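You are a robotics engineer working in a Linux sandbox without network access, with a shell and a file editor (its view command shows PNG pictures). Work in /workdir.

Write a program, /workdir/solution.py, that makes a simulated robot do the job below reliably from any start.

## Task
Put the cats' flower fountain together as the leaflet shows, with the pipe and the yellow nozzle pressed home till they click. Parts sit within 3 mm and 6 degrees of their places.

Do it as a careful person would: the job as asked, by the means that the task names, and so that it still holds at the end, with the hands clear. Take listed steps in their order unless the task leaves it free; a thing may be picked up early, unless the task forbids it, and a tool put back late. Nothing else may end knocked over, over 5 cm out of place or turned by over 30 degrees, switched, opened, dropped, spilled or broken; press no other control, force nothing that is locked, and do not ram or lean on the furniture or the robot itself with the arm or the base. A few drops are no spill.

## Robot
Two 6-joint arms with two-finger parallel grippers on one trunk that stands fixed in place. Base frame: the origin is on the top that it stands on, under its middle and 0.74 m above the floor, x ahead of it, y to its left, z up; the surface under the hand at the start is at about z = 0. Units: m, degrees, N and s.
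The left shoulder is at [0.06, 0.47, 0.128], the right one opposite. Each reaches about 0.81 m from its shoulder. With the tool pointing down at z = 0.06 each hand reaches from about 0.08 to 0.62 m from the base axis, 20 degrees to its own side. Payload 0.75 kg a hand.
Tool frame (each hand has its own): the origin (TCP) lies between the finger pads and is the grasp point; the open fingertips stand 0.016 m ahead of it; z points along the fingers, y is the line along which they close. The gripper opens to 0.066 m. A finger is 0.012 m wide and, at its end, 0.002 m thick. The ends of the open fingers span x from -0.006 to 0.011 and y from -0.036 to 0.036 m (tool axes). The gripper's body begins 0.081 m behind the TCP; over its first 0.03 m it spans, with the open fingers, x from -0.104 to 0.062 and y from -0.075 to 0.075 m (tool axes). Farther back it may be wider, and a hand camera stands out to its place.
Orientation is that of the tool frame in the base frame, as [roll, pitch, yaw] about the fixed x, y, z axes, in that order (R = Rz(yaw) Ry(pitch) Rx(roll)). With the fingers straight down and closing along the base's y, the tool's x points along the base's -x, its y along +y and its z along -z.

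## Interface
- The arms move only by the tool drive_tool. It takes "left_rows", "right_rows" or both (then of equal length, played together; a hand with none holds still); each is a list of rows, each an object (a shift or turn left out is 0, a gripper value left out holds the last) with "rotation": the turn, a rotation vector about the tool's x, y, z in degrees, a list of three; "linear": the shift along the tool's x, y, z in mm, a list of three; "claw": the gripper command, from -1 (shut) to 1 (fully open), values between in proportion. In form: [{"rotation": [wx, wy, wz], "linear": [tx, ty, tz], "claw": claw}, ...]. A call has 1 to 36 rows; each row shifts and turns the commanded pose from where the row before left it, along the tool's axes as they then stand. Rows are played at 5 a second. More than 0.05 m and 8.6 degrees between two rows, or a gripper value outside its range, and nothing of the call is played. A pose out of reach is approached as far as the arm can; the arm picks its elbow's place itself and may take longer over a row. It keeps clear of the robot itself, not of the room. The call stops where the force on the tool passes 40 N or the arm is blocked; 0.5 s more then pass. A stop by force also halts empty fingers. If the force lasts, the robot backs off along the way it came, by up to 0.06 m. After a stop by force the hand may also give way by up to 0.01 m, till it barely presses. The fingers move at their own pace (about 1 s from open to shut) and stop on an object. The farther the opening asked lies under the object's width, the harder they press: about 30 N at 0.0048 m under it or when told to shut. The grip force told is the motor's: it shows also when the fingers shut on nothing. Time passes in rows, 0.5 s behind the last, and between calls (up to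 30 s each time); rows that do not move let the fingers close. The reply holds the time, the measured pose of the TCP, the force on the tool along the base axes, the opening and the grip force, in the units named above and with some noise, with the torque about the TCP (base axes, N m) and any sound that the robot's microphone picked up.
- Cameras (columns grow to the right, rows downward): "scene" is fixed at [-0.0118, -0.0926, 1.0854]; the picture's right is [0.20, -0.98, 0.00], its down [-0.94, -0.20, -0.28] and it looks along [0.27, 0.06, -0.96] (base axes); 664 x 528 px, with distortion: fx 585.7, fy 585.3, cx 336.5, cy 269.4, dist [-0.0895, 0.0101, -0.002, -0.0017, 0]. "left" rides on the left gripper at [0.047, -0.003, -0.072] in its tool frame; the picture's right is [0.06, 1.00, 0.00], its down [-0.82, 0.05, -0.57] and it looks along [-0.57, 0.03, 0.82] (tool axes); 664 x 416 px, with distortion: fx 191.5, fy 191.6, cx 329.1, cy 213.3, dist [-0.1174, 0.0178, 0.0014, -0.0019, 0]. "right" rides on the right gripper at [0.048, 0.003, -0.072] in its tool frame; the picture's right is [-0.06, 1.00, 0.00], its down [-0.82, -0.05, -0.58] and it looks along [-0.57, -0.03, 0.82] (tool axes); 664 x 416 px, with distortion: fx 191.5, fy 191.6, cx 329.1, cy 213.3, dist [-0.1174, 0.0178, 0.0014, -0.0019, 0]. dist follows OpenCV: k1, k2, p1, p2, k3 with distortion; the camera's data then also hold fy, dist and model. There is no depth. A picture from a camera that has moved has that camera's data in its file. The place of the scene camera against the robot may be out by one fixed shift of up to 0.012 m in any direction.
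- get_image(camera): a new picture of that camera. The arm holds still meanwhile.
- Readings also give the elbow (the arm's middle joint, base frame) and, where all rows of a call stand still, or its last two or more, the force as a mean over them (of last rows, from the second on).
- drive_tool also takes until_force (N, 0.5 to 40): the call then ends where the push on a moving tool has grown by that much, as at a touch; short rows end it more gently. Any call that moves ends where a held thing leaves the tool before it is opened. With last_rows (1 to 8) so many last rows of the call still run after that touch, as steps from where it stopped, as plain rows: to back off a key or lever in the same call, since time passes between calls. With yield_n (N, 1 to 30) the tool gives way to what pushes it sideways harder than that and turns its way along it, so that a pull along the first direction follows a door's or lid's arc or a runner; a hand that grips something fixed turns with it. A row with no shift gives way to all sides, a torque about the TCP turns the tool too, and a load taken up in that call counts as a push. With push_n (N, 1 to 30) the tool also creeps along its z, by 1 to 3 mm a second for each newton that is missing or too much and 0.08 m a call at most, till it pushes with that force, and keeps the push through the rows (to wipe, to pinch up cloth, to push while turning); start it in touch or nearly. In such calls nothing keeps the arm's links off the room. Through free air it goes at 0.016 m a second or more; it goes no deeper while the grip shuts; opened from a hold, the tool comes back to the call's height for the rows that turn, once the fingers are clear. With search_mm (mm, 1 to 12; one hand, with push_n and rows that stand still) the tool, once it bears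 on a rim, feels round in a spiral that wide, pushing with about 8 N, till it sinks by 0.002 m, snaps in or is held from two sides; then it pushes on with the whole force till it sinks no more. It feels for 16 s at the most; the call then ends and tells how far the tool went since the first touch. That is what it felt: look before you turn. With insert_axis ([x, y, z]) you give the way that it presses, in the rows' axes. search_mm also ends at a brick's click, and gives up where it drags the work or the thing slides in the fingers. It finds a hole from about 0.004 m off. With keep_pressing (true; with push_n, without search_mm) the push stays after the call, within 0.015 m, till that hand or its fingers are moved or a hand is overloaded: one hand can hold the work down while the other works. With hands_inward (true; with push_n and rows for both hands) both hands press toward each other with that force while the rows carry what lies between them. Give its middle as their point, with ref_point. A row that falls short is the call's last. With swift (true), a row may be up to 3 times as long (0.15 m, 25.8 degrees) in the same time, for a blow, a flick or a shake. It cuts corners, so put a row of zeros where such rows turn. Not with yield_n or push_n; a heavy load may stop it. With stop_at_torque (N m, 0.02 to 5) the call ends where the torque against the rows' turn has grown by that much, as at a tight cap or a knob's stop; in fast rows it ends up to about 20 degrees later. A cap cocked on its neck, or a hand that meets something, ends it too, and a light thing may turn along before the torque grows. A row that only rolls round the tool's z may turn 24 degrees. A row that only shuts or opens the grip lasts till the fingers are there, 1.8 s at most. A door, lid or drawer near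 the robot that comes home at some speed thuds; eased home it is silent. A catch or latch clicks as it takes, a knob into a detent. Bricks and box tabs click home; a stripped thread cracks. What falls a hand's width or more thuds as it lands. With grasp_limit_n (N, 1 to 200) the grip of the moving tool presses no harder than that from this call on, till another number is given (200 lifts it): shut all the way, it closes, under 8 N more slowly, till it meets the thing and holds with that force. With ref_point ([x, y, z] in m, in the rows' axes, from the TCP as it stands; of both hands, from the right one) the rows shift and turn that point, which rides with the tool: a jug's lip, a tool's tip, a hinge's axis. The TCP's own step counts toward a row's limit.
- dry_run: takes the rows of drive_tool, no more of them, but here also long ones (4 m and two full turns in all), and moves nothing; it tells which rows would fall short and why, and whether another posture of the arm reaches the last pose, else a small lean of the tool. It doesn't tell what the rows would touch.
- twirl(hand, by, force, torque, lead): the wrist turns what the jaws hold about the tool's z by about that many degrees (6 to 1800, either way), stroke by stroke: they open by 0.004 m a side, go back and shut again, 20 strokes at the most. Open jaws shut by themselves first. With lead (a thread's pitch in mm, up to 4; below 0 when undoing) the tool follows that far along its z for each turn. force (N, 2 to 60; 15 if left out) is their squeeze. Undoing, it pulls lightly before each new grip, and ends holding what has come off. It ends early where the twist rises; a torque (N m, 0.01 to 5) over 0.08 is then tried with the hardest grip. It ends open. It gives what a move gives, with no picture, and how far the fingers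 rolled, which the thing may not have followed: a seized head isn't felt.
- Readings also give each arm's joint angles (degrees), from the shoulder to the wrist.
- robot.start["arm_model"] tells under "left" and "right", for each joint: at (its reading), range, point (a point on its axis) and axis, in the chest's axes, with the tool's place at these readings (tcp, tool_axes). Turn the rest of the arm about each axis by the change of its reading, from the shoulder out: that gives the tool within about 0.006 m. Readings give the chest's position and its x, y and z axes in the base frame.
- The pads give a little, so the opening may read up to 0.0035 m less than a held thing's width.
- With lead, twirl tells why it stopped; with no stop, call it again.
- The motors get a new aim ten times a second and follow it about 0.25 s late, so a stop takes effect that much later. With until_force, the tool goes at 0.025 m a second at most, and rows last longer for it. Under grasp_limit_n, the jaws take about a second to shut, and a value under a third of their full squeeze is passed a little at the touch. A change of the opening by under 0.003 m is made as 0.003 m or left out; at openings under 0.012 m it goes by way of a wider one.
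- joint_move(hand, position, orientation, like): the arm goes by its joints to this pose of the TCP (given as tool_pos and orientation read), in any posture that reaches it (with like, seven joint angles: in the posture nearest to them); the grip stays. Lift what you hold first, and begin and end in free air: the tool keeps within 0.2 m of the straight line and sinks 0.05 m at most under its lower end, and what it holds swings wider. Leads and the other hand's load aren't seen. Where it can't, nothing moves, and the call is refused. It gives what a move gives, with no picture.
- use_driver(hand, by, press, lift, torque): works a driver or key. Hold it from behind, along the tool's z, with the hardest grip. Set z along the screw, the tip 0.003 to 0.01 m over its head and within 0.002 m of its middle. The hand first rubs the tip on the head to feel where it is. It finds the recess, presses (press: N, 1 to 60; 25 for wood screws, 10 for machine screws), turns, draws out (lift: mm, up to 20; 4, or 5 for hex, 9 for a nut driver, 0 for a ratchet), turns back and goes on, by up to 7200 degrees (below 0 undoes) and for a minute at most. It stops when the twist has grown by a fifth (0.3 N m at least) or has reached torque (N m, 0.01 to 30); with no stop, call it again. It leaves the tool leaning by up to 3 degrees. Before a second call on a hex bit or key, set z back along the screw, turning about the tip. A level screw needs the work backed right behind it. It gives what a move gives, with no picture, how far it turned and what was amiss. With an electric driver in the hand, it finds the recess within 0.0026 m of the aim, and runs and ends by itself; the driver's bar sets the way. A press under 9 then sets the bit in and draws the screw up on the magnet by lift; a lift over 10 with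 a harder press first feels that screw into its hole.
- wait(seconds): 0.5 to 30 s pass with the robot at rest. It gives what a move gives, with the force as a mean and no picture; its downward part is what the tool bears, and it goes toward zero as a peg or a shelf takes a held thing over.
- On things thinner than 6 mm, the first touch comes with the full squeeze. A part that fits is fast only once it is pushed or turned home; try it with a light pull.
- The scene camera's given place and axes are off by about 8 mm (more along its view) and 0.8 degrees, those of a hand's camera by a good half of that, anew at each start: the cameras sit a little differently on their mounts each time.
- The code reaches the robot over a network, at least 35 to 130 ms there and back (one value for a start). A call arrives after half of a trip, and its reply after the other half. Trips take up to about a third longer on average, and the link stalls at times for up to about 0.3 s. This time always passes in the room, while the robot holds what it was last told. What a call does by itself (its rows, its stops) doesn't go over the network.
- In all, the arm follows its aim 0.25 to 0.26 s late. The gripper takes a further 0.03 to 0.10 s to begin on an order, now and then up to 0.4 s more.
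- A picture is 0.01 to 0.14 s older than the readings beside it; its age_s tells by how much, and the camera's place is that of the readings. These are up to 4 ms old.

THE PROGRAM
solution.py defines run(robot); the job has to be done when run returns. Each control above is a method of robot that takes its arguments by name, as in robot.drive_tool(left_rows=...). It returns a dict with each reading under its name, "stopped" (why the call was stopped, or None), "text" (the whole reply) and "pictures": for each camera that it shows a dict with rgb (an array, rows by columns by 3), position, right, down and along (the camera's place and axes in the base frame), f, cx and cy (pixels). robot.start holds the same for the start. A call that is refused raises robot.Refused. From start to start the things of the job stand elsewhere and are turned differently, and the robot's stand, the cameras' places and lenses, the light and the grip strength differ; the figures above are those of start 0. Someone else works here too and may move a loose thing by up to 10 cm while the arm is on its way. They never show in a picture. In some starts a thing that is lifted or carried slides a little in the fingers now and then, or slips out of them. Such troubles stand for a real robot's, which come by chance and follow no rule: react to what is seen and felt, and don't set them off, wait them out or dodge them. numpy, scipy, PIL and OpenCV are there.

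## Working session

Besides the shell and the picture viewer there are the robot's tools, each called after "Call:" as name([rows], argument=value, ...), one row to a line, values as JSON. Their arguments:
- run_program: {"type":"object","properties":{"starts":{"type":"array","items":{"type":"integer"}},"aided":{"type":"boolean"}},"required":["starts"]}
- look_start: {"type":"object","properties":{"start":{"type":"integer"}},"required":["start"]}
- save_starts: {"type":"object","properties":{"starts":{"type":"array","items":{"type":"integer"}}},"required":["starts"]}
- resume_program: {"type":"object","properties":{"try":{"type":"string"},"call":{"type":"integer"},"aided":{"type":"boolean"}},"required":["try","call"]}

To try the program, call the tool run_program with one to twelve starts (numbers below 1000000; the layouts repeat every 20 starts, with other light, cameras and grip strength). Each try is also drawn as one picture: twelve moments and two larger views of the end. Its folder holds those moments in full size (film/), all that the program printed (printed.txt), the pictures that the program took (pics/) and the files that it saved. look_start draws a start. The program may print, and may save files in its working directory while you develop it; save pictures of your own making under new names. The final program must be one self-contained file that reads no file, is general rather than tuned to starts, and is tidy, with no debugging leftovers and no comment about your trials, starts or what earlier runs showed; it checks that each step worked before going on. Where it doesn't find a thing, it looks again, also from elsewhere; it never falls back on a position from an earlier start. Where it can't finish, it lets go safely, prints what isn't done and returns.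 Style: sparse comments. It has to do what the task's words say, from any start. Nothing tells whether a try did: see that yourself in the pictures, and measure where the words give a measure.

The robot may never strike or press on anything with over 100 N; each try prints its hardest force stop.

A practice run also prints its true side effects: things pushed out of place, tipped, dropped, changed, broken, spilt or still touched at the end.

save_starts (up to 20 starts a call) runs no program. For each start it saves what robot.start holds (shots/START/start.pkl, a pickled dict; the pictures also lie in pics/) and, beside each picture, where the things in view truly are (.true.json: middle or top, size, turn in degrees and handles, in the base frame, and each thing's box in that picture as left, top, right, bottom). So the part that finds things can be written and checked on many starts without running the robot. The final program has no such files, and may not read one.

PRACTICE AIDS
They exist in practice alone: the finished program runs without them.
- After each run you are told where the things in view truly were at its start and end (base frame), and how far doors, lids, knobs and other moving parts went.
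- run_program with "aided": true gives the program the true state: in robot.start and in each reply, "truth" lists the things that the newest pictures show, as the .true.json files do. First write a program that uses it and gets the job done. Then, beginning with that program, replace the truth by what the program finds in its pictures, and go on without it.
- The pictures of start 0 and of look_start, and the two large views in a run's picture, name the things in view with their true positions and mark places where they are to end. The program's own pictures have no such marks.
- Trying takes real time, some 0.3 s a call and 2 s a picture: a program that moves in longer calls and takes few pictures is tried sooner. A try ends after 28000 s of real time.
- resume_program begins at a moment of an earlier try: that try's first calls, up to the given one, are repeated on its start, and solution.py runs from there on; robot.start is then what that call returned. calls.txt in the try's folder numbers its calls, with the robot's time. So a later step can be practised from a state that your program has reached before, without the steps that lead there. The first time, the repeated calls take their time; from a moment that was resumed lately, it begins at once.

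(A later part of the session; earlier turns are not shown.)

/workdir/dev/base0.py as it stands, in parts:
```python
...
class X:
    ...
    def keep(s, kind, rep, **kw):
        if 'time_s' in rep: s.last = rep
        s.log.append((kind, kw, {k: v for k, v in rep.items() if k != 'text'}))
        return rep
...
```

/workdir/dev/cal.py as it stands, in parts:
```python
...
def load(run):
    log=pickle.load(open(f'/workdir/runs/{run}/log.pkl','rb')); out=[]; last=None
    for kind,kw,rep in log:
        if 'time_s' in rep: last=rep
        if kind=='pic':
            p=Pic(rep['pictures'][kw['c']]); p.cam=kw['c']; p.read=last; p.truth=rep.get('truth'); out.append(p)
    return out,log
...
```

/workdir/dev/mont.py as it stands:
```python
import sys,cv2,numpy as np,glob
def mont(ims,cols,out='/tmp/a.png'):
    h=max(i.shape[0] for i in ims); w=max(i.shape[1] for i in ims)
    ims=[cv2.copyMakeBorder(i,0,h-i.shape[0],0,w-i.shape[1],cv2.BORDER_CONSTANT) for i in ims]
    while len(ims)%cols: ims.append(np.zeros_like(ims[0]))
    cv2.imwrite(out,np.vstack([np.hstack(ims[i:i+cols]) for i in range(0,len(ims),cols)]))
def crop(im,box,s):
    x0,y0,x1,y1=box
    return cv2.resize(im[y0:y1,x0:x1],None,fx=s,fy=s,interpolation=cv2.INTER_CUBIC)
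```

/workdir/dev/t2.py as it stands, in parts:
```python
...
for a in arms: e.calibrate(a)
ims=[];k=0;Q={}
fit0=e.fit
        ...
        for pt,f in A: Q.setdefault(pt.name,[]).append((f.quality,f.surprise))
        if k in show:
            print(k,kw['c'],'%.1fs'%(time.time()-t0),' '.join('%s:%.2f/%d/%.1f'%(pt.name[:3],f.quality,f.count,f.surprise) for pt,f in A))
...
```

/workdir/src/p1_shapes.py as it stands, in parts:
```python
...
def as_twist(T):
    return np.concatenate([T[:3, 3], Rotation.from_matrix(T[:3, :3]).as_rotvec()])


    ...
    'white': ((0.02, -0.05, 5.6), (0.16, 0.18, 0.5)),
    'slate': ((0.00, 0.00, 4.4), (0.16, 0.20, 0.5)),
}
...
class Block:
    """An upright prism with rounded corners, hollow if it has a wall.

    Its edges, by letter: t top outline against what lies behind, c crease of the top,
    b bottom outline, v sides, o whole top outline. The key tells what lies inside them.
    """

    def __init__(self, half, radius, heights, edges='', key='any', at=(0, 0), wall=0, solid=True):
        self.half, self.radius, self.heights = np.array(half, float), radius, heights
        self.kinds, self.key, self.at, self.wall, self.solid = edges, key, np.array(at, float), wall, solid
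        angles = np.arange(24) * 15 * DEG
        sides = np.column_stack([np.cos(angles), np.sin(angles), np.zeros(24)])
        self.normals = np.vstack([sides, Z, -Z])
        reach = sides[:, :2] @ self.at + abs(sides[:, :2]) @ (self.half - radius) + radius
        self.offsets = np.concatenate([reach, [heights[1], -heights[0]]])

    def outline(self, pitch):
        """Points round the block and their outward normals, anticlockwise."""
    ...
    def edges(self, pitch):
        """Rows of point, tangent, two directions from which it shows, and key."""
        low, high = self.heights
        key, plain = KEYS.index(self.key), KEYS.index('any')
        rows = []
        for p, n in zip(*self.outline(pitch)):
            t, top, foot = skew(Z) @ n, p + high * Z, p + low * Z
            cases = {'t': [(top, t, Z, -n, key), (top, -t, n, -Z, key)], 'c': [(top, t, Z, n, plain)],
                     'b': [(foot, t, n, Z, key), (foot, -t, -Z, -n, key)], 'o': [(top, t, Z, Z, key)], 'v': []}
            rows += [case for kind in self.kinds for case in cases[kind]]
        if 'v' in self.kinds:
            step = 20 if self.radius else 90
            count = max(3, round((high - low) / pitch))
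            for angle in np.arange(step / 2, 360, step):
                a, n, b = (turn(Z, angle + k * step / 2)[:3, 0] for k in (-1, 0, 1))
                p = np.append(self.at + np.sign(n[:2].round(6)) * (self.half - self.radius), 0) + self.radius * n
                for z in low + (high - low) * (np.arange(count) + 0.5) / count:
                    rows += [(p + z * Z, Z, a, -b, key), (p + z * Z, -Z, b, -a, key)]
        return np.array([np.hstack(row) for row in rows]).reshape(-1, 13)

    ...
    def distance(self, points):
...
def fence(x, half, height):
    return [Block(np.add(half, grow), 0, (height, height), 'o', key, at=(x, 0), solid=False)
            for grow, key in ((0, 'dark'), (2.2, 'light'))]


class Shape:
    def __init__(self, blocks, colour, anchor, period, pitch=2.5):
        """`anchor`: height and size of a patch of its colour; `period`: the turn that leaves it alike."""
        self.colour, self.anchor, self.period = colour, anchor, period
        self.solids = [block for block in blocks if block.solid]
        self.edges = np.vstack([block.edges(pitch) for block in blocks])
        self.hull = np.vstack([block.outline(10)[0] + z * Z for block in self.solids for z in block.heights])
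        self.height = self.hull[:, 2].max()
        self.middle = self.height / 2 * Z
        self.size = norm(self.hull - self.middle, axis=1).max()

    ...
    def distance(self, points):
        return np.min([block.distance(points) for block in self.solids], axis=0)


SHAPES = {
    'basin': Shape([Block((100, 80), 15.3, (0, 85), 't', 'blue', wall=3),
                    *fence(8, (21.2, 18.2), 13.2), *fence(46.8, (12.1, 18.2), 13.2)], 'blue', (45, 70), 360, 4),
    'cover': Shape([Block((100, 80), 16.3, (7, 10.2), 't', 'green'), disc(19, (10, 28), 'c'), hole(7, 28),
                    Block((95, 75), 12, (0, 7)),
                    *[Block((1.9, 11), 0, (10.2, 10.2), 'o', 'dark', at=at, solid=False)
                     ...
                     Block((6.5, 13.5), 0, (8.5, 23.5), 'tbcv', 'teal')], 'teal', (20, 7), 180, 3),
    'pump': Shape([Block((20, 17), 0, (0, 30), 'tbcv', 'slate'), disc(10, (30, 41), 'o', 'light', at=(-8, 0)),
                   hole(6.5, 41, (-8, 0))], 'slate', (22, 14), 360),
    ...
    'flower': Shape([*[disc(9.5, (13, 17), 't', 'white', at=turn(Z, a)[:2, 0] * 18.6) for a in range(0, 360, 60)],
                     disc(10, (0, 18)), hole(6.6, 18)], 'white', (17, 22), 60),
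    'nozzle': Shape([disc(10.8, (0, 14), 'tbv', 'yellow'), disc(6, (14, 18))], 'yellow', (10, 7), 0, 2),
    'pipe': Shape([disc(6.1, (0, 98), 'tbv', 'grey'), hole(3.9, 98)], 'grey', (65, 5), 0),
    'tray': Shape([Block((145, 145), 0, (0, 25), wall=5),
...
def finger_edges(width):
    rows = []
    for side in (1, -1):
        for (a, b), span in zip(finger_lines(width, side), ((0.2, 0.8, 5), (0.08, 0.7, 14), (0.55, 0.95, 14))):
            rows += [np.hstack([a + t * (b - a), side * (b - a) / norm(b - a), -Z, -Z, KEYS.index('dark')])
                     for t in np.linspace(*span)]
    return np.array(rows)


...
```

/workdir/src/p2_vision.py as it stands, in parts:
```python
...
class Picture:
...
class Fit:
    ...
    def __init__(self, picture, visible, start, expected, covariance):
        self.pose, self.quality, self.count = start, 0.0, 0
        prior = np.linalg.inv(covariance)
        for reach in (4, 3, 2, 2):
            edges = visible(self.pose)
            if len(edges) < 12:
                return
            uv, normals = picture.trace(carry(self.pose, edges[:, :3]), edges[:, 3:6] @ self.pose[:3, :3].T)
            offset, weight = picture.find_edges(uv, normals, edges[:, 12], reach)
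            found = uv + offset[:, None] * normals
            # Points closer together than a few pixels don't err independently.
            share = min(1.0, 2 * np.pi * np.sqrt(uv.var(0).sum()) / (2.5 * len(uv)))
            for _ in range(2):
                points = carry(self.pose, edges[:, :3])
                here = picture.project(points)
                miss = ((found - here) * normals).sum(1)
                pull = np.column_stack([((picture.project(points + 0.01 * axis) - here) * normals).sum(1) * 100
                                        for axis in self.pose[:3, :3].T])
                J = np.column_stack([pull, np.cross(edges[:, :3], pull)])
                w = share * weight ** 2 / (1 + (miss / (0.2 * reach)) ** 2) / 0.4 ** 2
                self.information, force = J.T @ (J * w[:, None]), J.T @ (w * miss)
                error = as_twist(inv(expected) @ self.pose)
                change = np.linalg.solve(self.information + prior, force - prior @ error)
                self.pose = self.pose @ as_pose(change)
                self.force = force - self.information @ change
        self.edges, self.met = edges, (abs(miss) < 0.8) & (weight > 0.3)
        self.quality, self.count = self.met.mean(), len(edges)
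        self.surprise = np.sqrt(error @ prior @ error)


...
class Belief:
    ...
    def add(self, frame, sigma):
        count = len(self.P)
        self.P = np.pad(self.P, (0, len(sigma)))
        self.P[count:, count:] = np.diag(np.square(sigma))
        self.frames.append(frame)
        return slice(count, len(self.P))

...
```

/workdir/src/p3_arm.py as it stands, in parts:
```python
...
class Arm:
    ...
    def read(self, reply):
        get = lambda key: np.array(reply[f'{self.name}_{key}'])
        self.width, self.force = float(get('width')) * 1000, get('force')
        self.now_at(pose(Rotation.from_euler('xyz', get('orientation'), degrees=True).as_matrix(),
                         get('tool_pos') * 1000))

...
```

View /tmp/a.png

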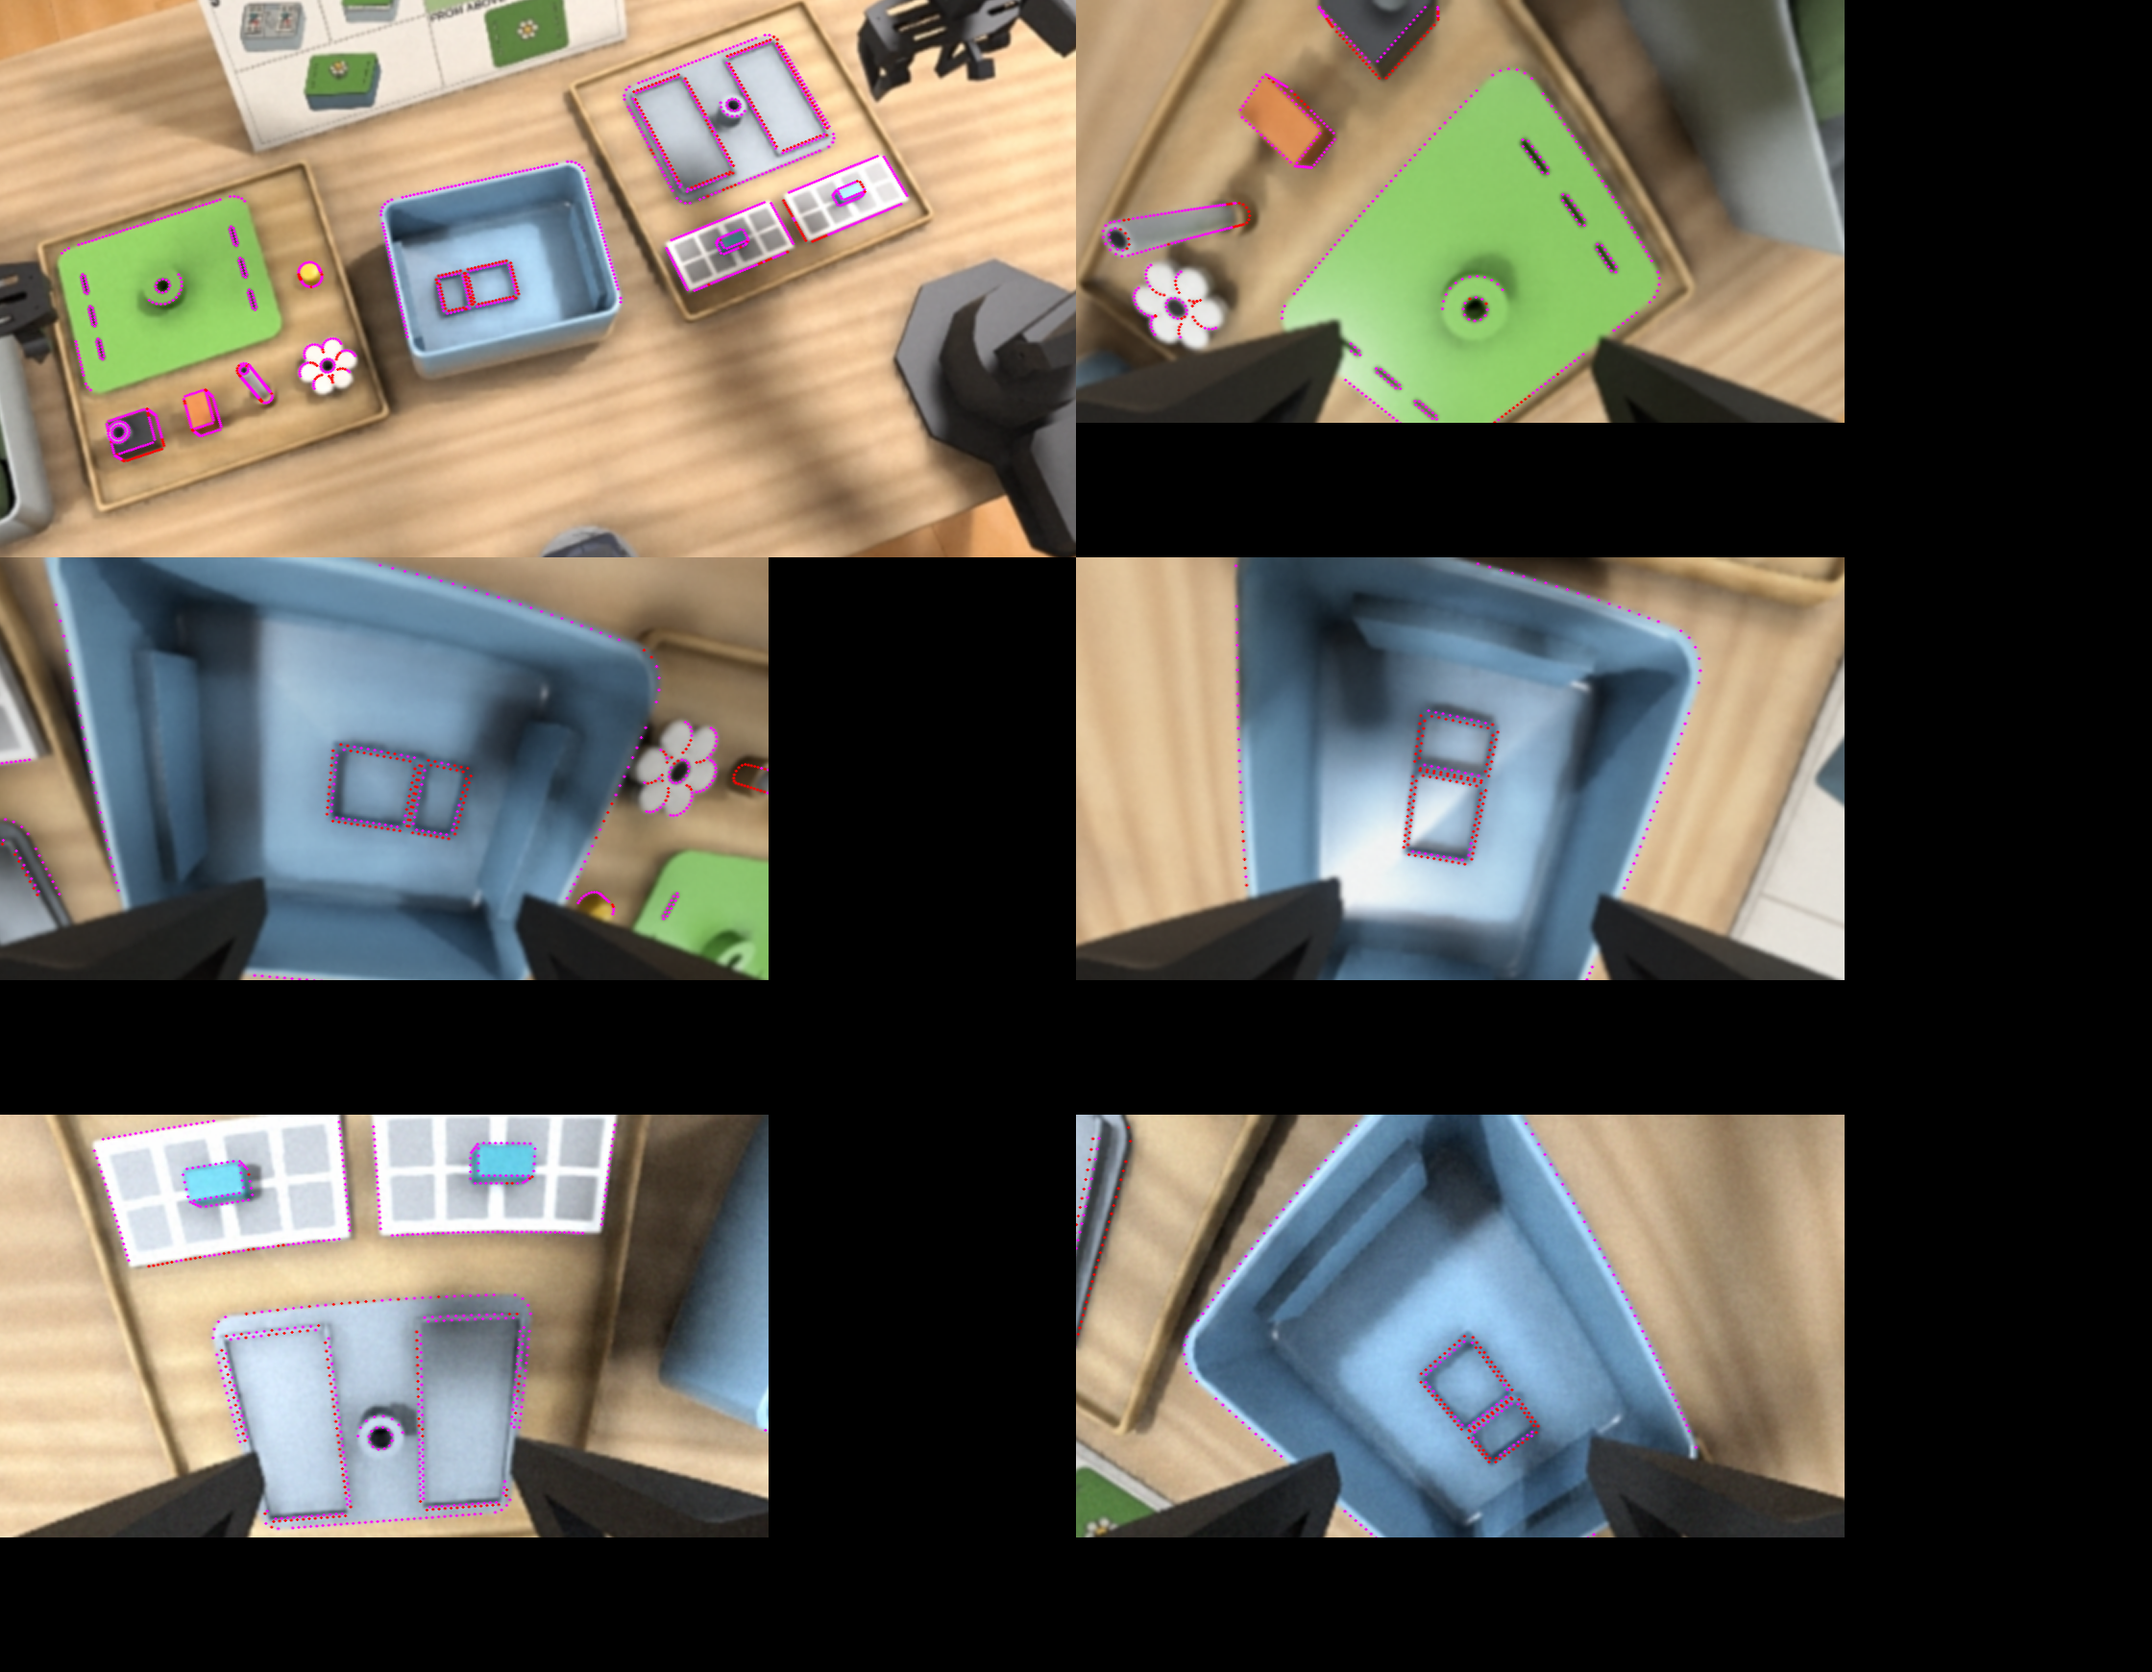

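```bash
cd /workdir/src && python - <<'E'
import re
s=open('p1_shapes.py').read()
s=s.replace('''    Its edges, by letter: t top outline against what lies behind, c crease of the top,
    b bottom outline, v sides, o whole top outline. The key tells what lies inside them.
    """

    def __init__(self, half, radius, heights, edges='', key='any', at=(0, 0), wall=0, solid=True):
        self.half, self.radius, self.heights = np.array(half, float), radius, heights
''','''    Its edges, by letter: t top outline against what lies behind, c crease of the top, b bottom
    outline, v sides, o whole top outline, f and n its far and near half. The key tells what lies
    inside them.
    """

    def __init__(self, half, radius, heights, edges='', key='any', at=(0, 0), wall=0, solid=True, trust=1):
        self.half, self.radius, self.heights, self.trust = np.array(half, float), radius, heights, trust
''')
s=s.replace('two directions from which it shows, and key."""','two directions from which it shows, key and trust."""')
s=s.replace("""'o': [(top, t, Z, Z, key)], 'v': []}""","""'o': [(top, t, Z, Z, key)],
                     'f': [(top, t, Z, -n, key)], 'n': [(top, t, Z, n, key)], 'v': []}""")
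s=s.replace("return np.array([np.hstack(row) for row in rows]).reshape(-1, 13)","return np.array([np.hstack([*row, self.trust]) for row in rows]).reshape(-1, 14)")
s=s.replace("""    return [Block(np.add(half, grow), 0, (height, height), 'o', key, at=(x, 0), solid=False)
            for grow, key in ((0, 'dark'), (2.2, 'light'))]""","""    return [Block(np.add(half, grow), 0, (height, height), edges, key, at=(x, 0), solid=False, trust=0.4)
            for grow, edges, key in ((0, 'f', 'dark'), (2.2, 'n', 'light'))]""")
s=s.replace("""        self.edges = np.vstack([block.edges(pitch) for block in blocks])
""","""        self.blocks, self.pitch = blocks, pitch
        edges = np.vstack([block.edges(pitch) for block in blocks])
        self.edges = edges[self.distance(edges[:, :3] - 0.5 * Z * np.sign(edges[:, 2:3])) > -0.45] if 0 else edges
""")
s=s.replace("KEYS.index('dark')])\n","KEYS.index('dark'), 1])\n")
s=s.replace("'slate': ((0.00, 0.00, 4.4), (0.16, 0.20, 0.5))","'slate': ((0.00, 0.00, 4.15), (0.13, 0.16, 0.7))")
s=s.replace("Block((100, 80), 15.3, (0, 85), 't', 'blue', wall=3),","Block((100, 80), 15.3, (0, 85), 'tbcv', 'blue', wall=3), Block((97, 77), 12.3, (85, 85), 'f', 'dark', solid=False),")
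open('p1_shapes.py','w').write(s)
s=open('p2_vision.py').read()
s=s.replace("w = share * weight ** 2 /","w = share * (weight * edges[:, 13]) ** 2 /")
s=s.replace("self.quality, self.count = self.met.mean(), len(edges)","self.quality, self.count, self.miss = np.average(self.met, weights=edges[:, 13]), len(edges), miss")
open('p2_vision.py','w').write(s)
E
cd ../dev && cat >> t2.py <<'E'
print()
for n,sh in SHAPES.items():
    if n not in ST: continue
    A=np.vstack(ST[n]); lab={}
    for bi,bl in enumerate(sh.blocks):
        ks=bl.kinds
        for k in ks:
            bl.kinds=k
            for r_ in bl.edges(sh.pitch): lab[r_[:13].round(2).tobytes()]='%d%s'%(bi,k)
        bl.kinds=ks
    L=np.array([lab[r_[:13].round(2).tobytes()] for r_ in A]); out=[]
    for l in sorted(set(L)):
        a=A[L==l]; m=a[:,14]>0
        out.append('%s %.2f %+.2f'%(l,m.mean(),np.median(a[m,15]) if m.any() else 0))
    print('%-7s'%n,' | '.join(out))
E
sed -i 's/^ims=\[\];k=0;Q={}/ims=[];k=0;Q={};ST={}/; s/        if k in show:/        for pt,f in A:\n            if f.good: ST.setdefault(pt.name,[]).append(np.column_stack([f.edges,f.met,f.miss]))\n        if k in show:/' t2.py && export OMP_NUM_THREADS=1 && python t2.py 007_start10 && python t2.py 007_start1 | tail -22
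```

```text
basin   66 q [ 0.58  0.62  0.73  0.82] s [ 2.51  3.65  5.71]
cover   36 q [ 0.70  0.90  0.97  1.00] s [ 1.93  5.12  7.66]
holder  50 q [ 0.75  0.78  0.84  0.89] s [ 3.16  7.58  8.37]
filter  85 q [ 0.76  0.83  0.90  0.95] s [ 3.96  8.06  8.58]
pipe    41 q [ 0.53  0.63  0.70  0.76] s [ 1.40  2.79  7.70]
pump    44 q [ 0.44  0.53  0.56  0.71] s [ 2.05  2.68  6.97]
flower  44 q [ 0.60  0.67  0.70  0.77] s [ 1.05  2.15  3.48]
sponge  45 q [ 0.64  0.80  0.92  0.98] s [ 1.80  2.60  5.90]
nozzle  31 q [ 0.78  0.83  0.87  0.89] s [ 0.93  1.56  5.55]
bas [ 0.16 -0.82 -0.11  0.24]; pum [-0.36  1.30 -0.22 -0.26]; spo [-0.25  1.02 -0.06  0.23]; hol [-0.06 -0.92  0.48 -0.17]; fil [-0.03 -0.97 -0.18 -0.19]; fil [-0.19 -1.83  0.38 -0.16]; cov [ 0.33  1.15  0.00  0.10]; flo [ 0.08  0.28 -0.42  0.27]; pip [-0.12  0.14  0.47  0.00]; noz [ 0.44  0.69 -0.43  0.00]; tra [ 0.00  0.00  0.00  0.00]; tra [ 0.00  0.00  0.00  0.00]; 
basin   0b 0.60 +0.01 | 0c 0.85 -0.02 | 0t 0.83 +0.23 | 0v 0.56 +0.17 | 1f 0.71 -0.35 | 2f 0.64 +0.21 | 3n 0.19 -0.51 | 4f 0.58 +0.01 | 5n 0.11 -0.32
cover   0t 0.93 +0.05 | 1c 0.96 +0.05 | 2o 0.90 -0.45 | 4o 0.90 -0.03 | 5o 0.87 -0.06 | 6o 0.83 -0.02 | 7o 0.99 -0.07 | 8o 0.99 -0.08 | 9o 0.92 +0.05
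holder  0b 0.94 +0.06 | 0t 0.68 -0.03 | 1c 0.92 +0.16 | 2o 0.84 -0.40 | 3f 0.89 +0.40 | 4n 0.60 -0.57 | 5f 0.93 +0.05 | 6n 0.54 -0.17
filter  0b 0.75 -0.09 | 0t 0.99 -0.02 | 1b 0.85 +0.02 | 1c 0.60 +0.32 | 1t 0.78 -0.14 | 1v 0.85 +0.29
pump    0b 0.11 -0.06 | 0c 0.86 +0.00 | 0t 0.86 -0.02 | 0v 0.51 -0.23 | 1o 0.84 +0.27 | 2o 0.76 -0.36
sponge  0b 0.84 -0.15 | 0c 0.93 +0.06 | 0t 0.88 -0.02 | 0v 0.92 -0.14
flower  0t 0.68 -0.10 | 1t 0.57 -0.09 | 2t 0.59 -0.02 | 3t 0.77 +0.03 | 4t 0.71 +0.03 | 5t 0.60 -0.00 | 7o 0.91 -0.31
nozzle  0b 0.96 -0.11 | 0t 0.73 -0.08 | 0v 0.89 +0.15
pipe    0b 0.20 +0.07 | 0t 0.57 -0.06 | 0v 0.79 +0.19 | 1o 0.68 -0.33
basin   67 q [ 0.33  0.43  0.72  0.84] s [ 2.13  5.21  6.63]
cover   50 q [ 0.66  0.96  1.00  1.00] s [  1.01   2.27  10.12]
holder  39 q [ 0.83  0.89  0.93  0.95] s [ 1.58  3.52  6.22]
filter  81 q [ 0.71  0.88  0.95  0.98] s [ 2.19  3.18  8.37]
pipe    45 q [ 0.57  0.63  0.67  0.77] s [ 0.96  1.59  4.35]
pump    45 q [ 0.45  0.51  0.58  0.66] s [ 1.55  2.41  3.49]
flower  44 q [ 0.68  0.70  0.74  0.78] s [ 0.83  1.24  1.48]
sponge  45 q [ 0.72  0.78  0.85  0.96] s [ 1.49  2.18  2.47]
nozzle  31 q [ 0.35  0.46  0.85  0.93] s [ 0.50  1.22  1.81]
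bas [ 0.06  0.19 -0.89  0.25]; pum [-0.11  0.60 -0.01 -0.77]; spo [-0.37  0.25  0.18 -0.29]; hol [ 0.45 -1.03  0.27  0.56]; fil [ 0.09 -0.46  0.11  0.38]; fil [-0.27 -0.93 -0.04  0.42]; cov [-0.06  0.30  0.00 -0.34]; flo [-0.12  0.79 -0.02 -0.19]; pip [ 0.45  0.05  0.28  0.00]; noz [-0.06  0.28  0.08  0.00]; tra [ 0.00  0.00  0.00  0.00]; tra [ 0.00  0.00  0.00  0.00]; 
basin   0b 0.13 -0.13 | 0c 0.95 +0.00 | 0t 0.87 +0.29 | 0v 0.68 +0.09 | 1f 0.77 -0.36 | 2f 0.79 +0.32 | 3n 0.51 -0.16 | 4f 0.71 +0.15 | 5n 0.53 +0.06
cover   0t 0.93 +0.05 | 1c 0.97 +0.03 | 2o 0.99 -0.14 | 4o 0.94 +0.12 | 5o 0.94 -0.05 | 6o 0.87 -0.01 | 7o 0.98 +0.08 | 8o 0.97 -0.00 | 9o 0.93 +0.05
holder  0b 0.98 +0.01 | 0t 0.96 +0.02 | 1c 0.97 +0.22 | 2o 0.88 -0.47 | 3f 0.90 +0.06 | 4n 0.68 -0.02 | 5f 0.88 +0.09 | 6n 0.72 -0.06
filter  0b 0.80 -0.20 | 0t 1.00 -0.00 | 1b 0.87 -0.06 | 1c 0.84 +0.24 | 1t 0.94 +0.01 | 1v 0.94 -0.00
pump    0b 0.06 -0.51 | 0c 0.82 +0.04 | 0t 0.81 -0.08 | 0v 0.43 -0.07 | 1o 0.93 +0.14 | 2o 0.71 -0.21
sponge  0b 0.87 -0.16 | 0c 0.94 +0.05 | 0t 0.69 -0.01 | 0v 0.92 -0.18
flower  0t 0.71 -0.07 | 1t 0.62 -0.06 | 2t 0.66 -0.13 | 3t 0.74 +0.03 | 4t 0.66 -0.03 | 5t 0.65 -0.09 | 7o 0.98 -0.17
nozzle  0b 0.87 -0.14 | 0t 0.82 -0.02 | 0v 0.94 +0.20
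pipe    0b 0.00 +0.00 | 0t 0.68 -0.05 | 0v 0.77 +0.18 | 1o 0.77 -0.40
```

```bash
cd /workdir/src && python - <<'E'
s=open('p2_vision.py').read()
s=s.replace('''                self.information, force = J.T @ (J * w[:, None]), J.T @ (w * miss)
''','''                # Blur moves all edges of one kind outward or inward a little.
                kinds = edges[:, 12:13] == np.unique(edges[:, 12])
                blurred = (kinds.T * w) / (kinds.T @ w + 1 / 0.25 ** 2)[:, None]
                weighted = (J - kinds @ (blurred @ J)).T * w
                self.information, force = weighted @ J, weighted @ miss
''')
open('p2_vision.py','w').write(s)
s=open('p1_shapes.py').read()
s=s.replace("""        edges = np.vstack([block.edges(pitch) for block in blocks])
        self.edges = edges[self.distance(edges[:, :3] - 0.5 * Z * np.sign(edges[:, 2:3])) > -0.45] if 0 else edges
""","""        edges = np.vstack([block.edges(pitch) for block in blocks])
        self.edges = edges if keep is None else edges[keep(edges)]
""").replace("pitch=2.5):","pitch=2.5, keep=None):")
s=s.replace("'white', (17, 22), 60),","'white', (17, 22), 60,\n                    keep=lambda edges: abs(np.hypot(edges[:, 0], edges[:, 1]) - 13) > 5.5),")
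s=s.replace("(0, 85), 'tbcv', 'blue', wall=3)","(0, 85), 'tcv', 'blue', wall=3)").replace("(0, 30), 'tbcv', 'slate')","(0, 30), 'tcv', 'slate')").replace("(0, 98), 'tbv', 'grey')","(0, 98), 'tbv', 'grey')")
open('p1_shapes.py','w').write(s)
E
cd ../dev && export OMP_NUM_THREADS=1 && python t2.py 007_start10 $(seq 0 3 72) | cut -c1-190 | head -35 && python t2.py 007_start1 | head -10
```

```text
0 scene 0.4s bas:0.88/406/2.0 cov:1.00/170/3.1 hol:0.91/296/0.8 fil:0.91/167/0.9 fil:0.83/167/2.1 pip:0.83/106/0.7 pum:0.88/121/0.3 flo:1.00/60/0.5 spo:0.94/93/0.5 noz:0.80/46/0.4
3 left 0.1s bas:0.76/307/1.4 cov:0.94/263/2.0 hol:0.65/224/1.6 fil:0.71/137/2.3 pum:0.80/124/1.1 flo:0.86/29/1.3 spo:0.95/93/1.4 noz:0.91/46/0.9
6 left 0.1s cov:0.95/261/1.3 pum:0.69/117/1.4 spo:0.90/93/1.0 noz:0.86/22/0.8
9 left 0.1s bas:0.75/44/1.0 cov:0.99/248/1.2 pum:0.71/58/1.4 flo:1.00/26/1.4 spo:0.90/52/0.6 noz:0.87/46/0.6
12 left 0.1s bas:0.72/46/1.5 cov:0.90/248/1.4 pum:0.71/59/1.2 flo:1.00/27/1.2 spo:0.92/52/0.6 noz:0.85/46/0.8
15 left 0.1s bas:0.77/44/1.4 cov:0.85/211/1.2 pip:0.71/34/0.6 pum:0.61/71/1.4 flo:1.00/36/0.9 spo:0.93/57/0.5 noz:0.87/46/0.4
18 left 0.1s bas:0.72/46/1.4 cov:1.00/198/0.7 pip:0.67/30/0.4 pum:0.71/69/1.0 flo:1.00/33/0.7 spo:0.84/56/0.4 noz:0.89/46/0.8
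21 left 0.1s bas:0.50/313/4.6 cov:0.97/74/1.5 hol:0.73/139/2.9 noz:0.83/46/0.6
24 left 0.2s bas:0.57/341/3.4 cov:1.00/89/2.7 hol:0.93/119/1.8 fil:0.07/42/3.7 fil:0.65/40/3.0 pip:0.48/67/0.6 pum:0.67/113/1.3 flo:0.88/60/1.4 spo:0.91/66/1.3 noz:0.83/46/1.4
27 left 0.1s bas:0.63/298/3.3 cov:0.55/170/1.1 hol:0.64/35/4.5 noz:0.83/35/0.5
30 left 0.2s bas:0.26/331/3.4 hol:0.01/72/1.0 fil:0.15/119/4.3 pip:0.12/106/3.6 pum:0.29/75/2.3 flo:0.13/62/0.7 spo:0.19/73/4.4
33 left 0.2s bas:0.33/337/5.3 hol:0.55/65/1.9 fil:0.47/111/3.1 pip:0.69/106/4.3 pum:0.72/83/2.8 flo:0.82/62/3.6 spo:0.76/74/2.0
36 left 0.1s bas:0.74/303/1.8 cov:0.93/95/1.8 hol:0.49/187/1.2 fil:0.74/135/1.0 pip:0.77/106/0.5 flo:1.00/64/1.7 noz:0.83/46/0.8
39 right 0.1s bas:0.64/352/4.4 cov:0.48/208/3.1 hol:0.85/274/3.6 fil:0.38/86/4.3 fil:0.96/137/3.0 pip:0.47/78/0.9 pum:0.34/85/0.8 spo:0.44/52/0.9
42 right 0.1s hol:0.89/254/2.6 fil:0.66/101/0.9 fil:0.71/167/1.6
45 right 0.1s bas:0.82/147/0.4 hol:0.92/254/2.1 fil:0.69/121/1.8 fil:0.65/129/0.9
48 right 0.1s bas:0.86/142/1.0 hol:0.89/257/1.7 fil:0.72/124/1.3 fil:0.69/143/0.9
51 right 0.1s bas:0.83/123/1.2 hol:0.89/234/1.1 fil:0.66/125/1.3 fil:0.64/147/1.1
54 right 0.1s bas:0.83/143/0.9 hol:0.85/176/1.2 fil:0.72/124/1.3 fil:0.69/146/0.7
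57 right 0.1s bas:0.84/335/1.2 cov:0.86/175/1.8 hol:0.55/96/3.7 noz:0.89/46/1.3
60 right 0.2s bas:0.71/353/2.1 cov:1.00/72/0.6 hol:0.83/131/1.1 fil:0.75/105/1.1 fil:0.62/121/1.2 pip:0.62/76/0.3 pum:0.82/113/1.8 flo:0.95/61/0.7 spo:0.95/66/1.0 noz:0.87/46/1.0
63 right 0.1s bas:0.79/330/0.9 cov:1.00/57/1.1 hol:0.86/189/0.9 noz:0.87/46/0.9
66 right 0.2s bas:0.79/346/1.2 hol:0.83/100/1.2 fil:0.93/148/0.8 fil:0.89/104/1.3 pip:0.77/90/1.2 pum:0.71/35/1.1 flo:0.98/61/0.5 spo:0.92/66/0.7
69 right 0.2s bas:0.85/338/1.9 hol:0.82/101/1.1 fil:0.89/148/0.8 fil:0.92/111/1.0 pip:0.80/102/0.8 pum:0.70/43/1.1 flo:0.97/61/0.5 spo:0.94/65/0.7
72 right 0.1s bas:0.57/368/2.6 cov:0.54/164/1.4 hol:0.98/79/2.1 fil:1.00/94/2.1 pip:0.63/78/1.3 pum:0.40/81/0.4 spo:0.25/56/0.8
basin   65 q [ 0.58  0.64  0.77  0.85] s [ 1.60  3.29  5.33]
cover   35 q [ 0.69  0.90  0.95  1.00] s [ 1.41  3.10  5.16]
holder  50 q [ 0.65  0.83  0.87  0.91] s [ 1.45  3.33  6.78]
filter  85 q [ 0.65  0.69  0.82  0.94] s [ 1.30  3.05  5.34]
pipe    40 q [ 0.53  0.62  0.69  0.77] s [ 0.83  2.12  4.26]
pump    44 q [ 0.59  0.64  0.70  0.82] s [ 1.14  1.69  2.76]
flower  44 q [ 0.86  0.93  0.97  1.00] s [ 1.00  1.66  4.62]
sponge  45 q [ 0.67  0.84  0.91  0.94] s [ 0.90  1.49  4.40]
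nozzle  31 q [ 0.77  0.83  0.87  0.91] s [ 0.63  0.98  2.89]
bas [ 0.04 -0.80 -0.27  0.19]; pum [-0.63  1.47 -0.18 -0.07]; spo [-0.20  0.94  0.14  0.20]; hol [ 0.28 -1.44 -0.17 -0.15]; fil [-0.10 -0.99 -0.16 -0.25]; fil [-0.24 -1.53  0.74 -0.24]; cov 
basin   65 q [ 0.41  0.63  0.77  0.85] s [ 1.61  2.95  3.79]
cover   50 q [ 0.66  0.97  1.00  1.00] s [ 0.99  1.85  2.98]
holder  39 q [ 0.83  0.91  0.94  0.99] s [ 1.37  2.86  3.63]
filter  81 q [ 0.71  0.77  0.90  0.98] s [ 1.40  2.03  2.69]
pipe    45 q [ 0.61  0.65  0.68  0.76] s [ 0.69  1.39  2.23]
pump    45 q [ 0.54  0.57  0.70  0.81] s [ 1.22  1.44  2.10]
flower  44 q [ 0.94  0.97  0.98  1.00] s [ 0.77  1.11  1.24]
sponge  45 q [ 0.74  0.79  0.82  0.96] s [ 0.86  1.34  1.57]
nozzle  32 q [ 0.28  0.48  0.85  0.92] s [ 0.41  0.91  1.31]
bas [ 0.12 -0.28 -1.09  0.22]; pum [-0.21  0.88  0.07 -0.68]; spo [-0.37  0.44  0.22 -0.13]; hol [ 0.09 -1.48 -0.05  0.47]; fil [ 0.31 -0.92  0.19  0.38]; fil [-0.21 -0.51  0.77  0.21]; cov [ 0.11  0.56 -0.16 -0.31]; flo [-0.13  0.88 -0.11 -0.17]; pip [ 0.29  0.07  0.29  0.00]; noz [ 0.06  0.38 -0.11  0.00]; tra [ 0.00  0.00  0.00  0.00]; tra [ 0.00  0.00  0.00  0.00]; 
```

```bash
cd /workdir/dev && export OMP_NUM_THREADS=1 && python t2.py 007_start10 30 33 39 72 | head -4 >/dev/null; python -c "
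import cv2; im=cv2.imread('/tmp/a.png'); cv2.imwrite('/tmp/a.png',im)"
```

```text
(no output)
```

View /tmp/a.png

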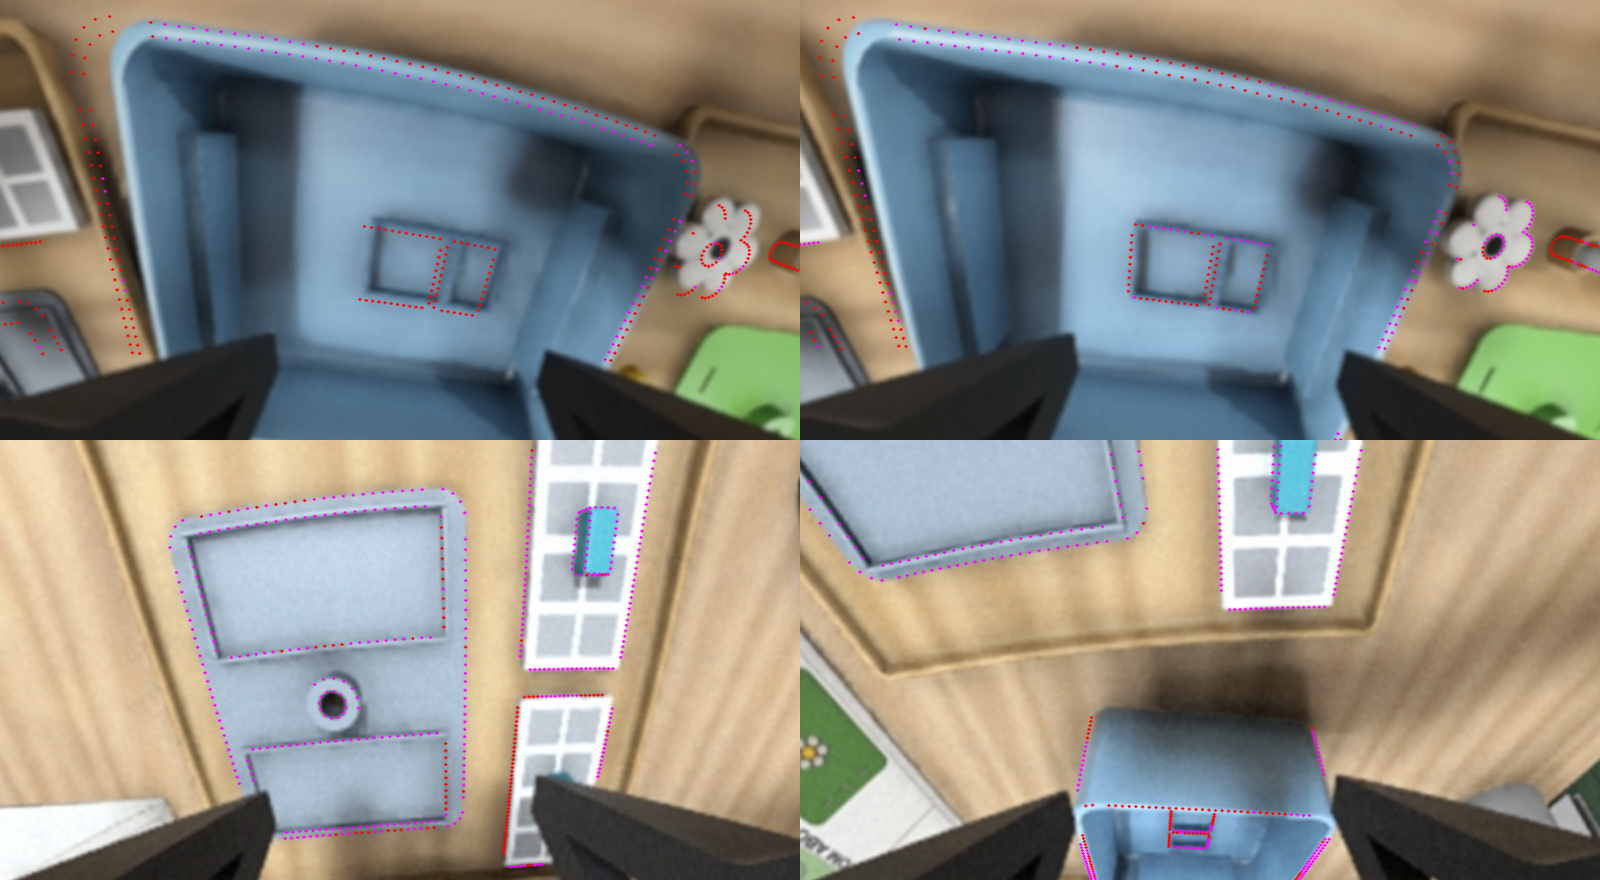

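```bash
cd /workdir/dev && cat > t3.py <<'E'
from lib import *
log=pickle.load(open(f'/workdir/runs/007_start10/log.pkl','rb'))
class Mock: pass
r=Mock(); r.start=log[0][2]; b=Belief(); arms={n:Arm(r,b,n,None) for n in('left','right')}; k=0
for kind,kw,rep in log[1:]:
    if 'time_s' in rep: last=rep
    if kind=='pic':
        if k in (3,20,21,22,24,27,29,30,31,32,33,34,35,36,39,72):
            a=arms[kw['c']]; a.read(last); p=Picture(rep['pictures'][kw['c']])
            print(k,a.reading[:3,3],'read',np.array(last[a.name+'_joint angles'])[[0,1,3,4,5,6]],'ik',a.joints.q/DEG,'cam-tool',as_twist(inv(a.reading@a.mount)@p.pose)[:3],rep['pictures'][kw['c']]['age_s'])
        k+=1
E
python t3.py
```

```text
3 [ 373.40  294.80  169.60] read [ 29.20   1.10 100.00   0.00  79.10 -59.80] ik [ 29.22   1.04 100.04   0.01  79.03 -59.73] cam-tool [-0.04  0.19  0.09] 0.022
20 [304.90 -19.30 167.00] read [ 63.50  46.90  28.10  -0.30 105.70  63.10] ik [ 63.51  47.03  27.95  -0.23 105.79  63.10] cam-tool [-0.32  0.31  0.20] 0.049
21 [306.90 -21.60 165.70] read [ 63.50  48.70  25.00  -0.50 107.00  19.10] ik [ 63.52  48.73  24.97  -0.50 107.04  19.03] cam-tool [ 0.03 -0.62  1.44] 0.023
22 [306.60 -21.60 164.90] read [ 63.50  48.90  24.80  -0.50 107.20 -25.90] ik [ 63.57  48.86  24.87  -0.56 107.16 -25.84] cam-tool [ 0.32 -0.50  1.47] 0.05
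24 [306.40 -21.40 162.20] read [  63.60   48.60   25.80   -0.50  106.60 -116.10] ik [  63.56   48.64   25.84   -0.49  106.62 -116.13] cam-tool [-0.23  1.01 -0.96] 0.038
27 [305.40 -20.80 160.80] read [ 63.60  48.50  26.40  -0.40 106.50 108.00] ik [ 63.58  48.32  26.73  -0.35 106.32 108.04] cam-tool [-0.24  0.60 -0.58] 0.024
29 [305.80 -22.10 163.30] read [ 63.60  48.50  25.80  -0.40 106.50  64.20] ik [ 63.62  48.63  25.63  -0.40 106.65  64.16] cam-tool [-0.24 -0.40  0.92] 0.021
30 [288.00 -23.50 157.70] read [ 65.30  44.80  33.90  -0.40 102.50  65.00] ik [ 65.34  44.88  33.82  -0.33 102.57  65.02] cam-tool [-0.07  0.57 -0.91] 0.022
31 [286.60 -19.60 167.90] read [ 65.30  43.00  35.40  -0.40 102.40  65.40] ik [ 65.32  43.00  35.31  -0.38 102.39  65.49] cam-tool [-0.35  0.75  0.42] 0.036
32 [289.50 -17.60 166.80] read [ 64.90  42.70  36.10  -0.40 101.90  64.70] ik [ 64.96  42.64  36.20  -0.39 101.86  64.73] cam-tool [-0.93  0.22 -0.21] 0.041
33 [288.10  -9.80 159.80] read [64.70 39.80 42.80 -0.40 98.50 64.70] ik [64.72 39.69 42.91 -0.34 98.45 64.62] cam-tool [ 0.02  0.13 -0.08] 0.034
34 [287.30  -8.20 156.20] read [64.70 39.50 43.90 -0.40 98.10 64.50] ik [64.72 39.46 44.03 -0.33 98.01 64.53] cam-tool [ 0.02  0.05  0.15] 0.042
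35 [285.80  -5.10 160.10] read [64.70 38.10 45.70 -0.40 97.40 64.50] ik [64.74 38.03 45.83 -0.38 97.28 64.55] cam-tool [ 0.17  0.88 -0.78] 0.023
36 [ 287.70  192.30  167.20] read [ 40.60  -9.10 115.60  21.60  58.70 -58.00] ik [ 40.61  -9.15 115.61  21.59  58.61 -58.03] cam-tool [-0.74  0.09  0.22] 0.025
39 [ 370.60 -318.10  169.10] read [ 25.50  -1.60 103.20   1.00  78.10 -64.20] ik [ 25.48  -1.62 103.31   0.98  78.07 -64.16] cam-tool [-0.25  0.03  0.36] 0.026
72 [ 303.70 -222.10  170.30] read [ 33.50 -10.40 116.50  24.30  61.50 -65.70] ik [ 33.46 -10.32 116.47  24.32  61.55 -65.86] cam-tool [ 0.81 -0.44  0.49] 0.023
```

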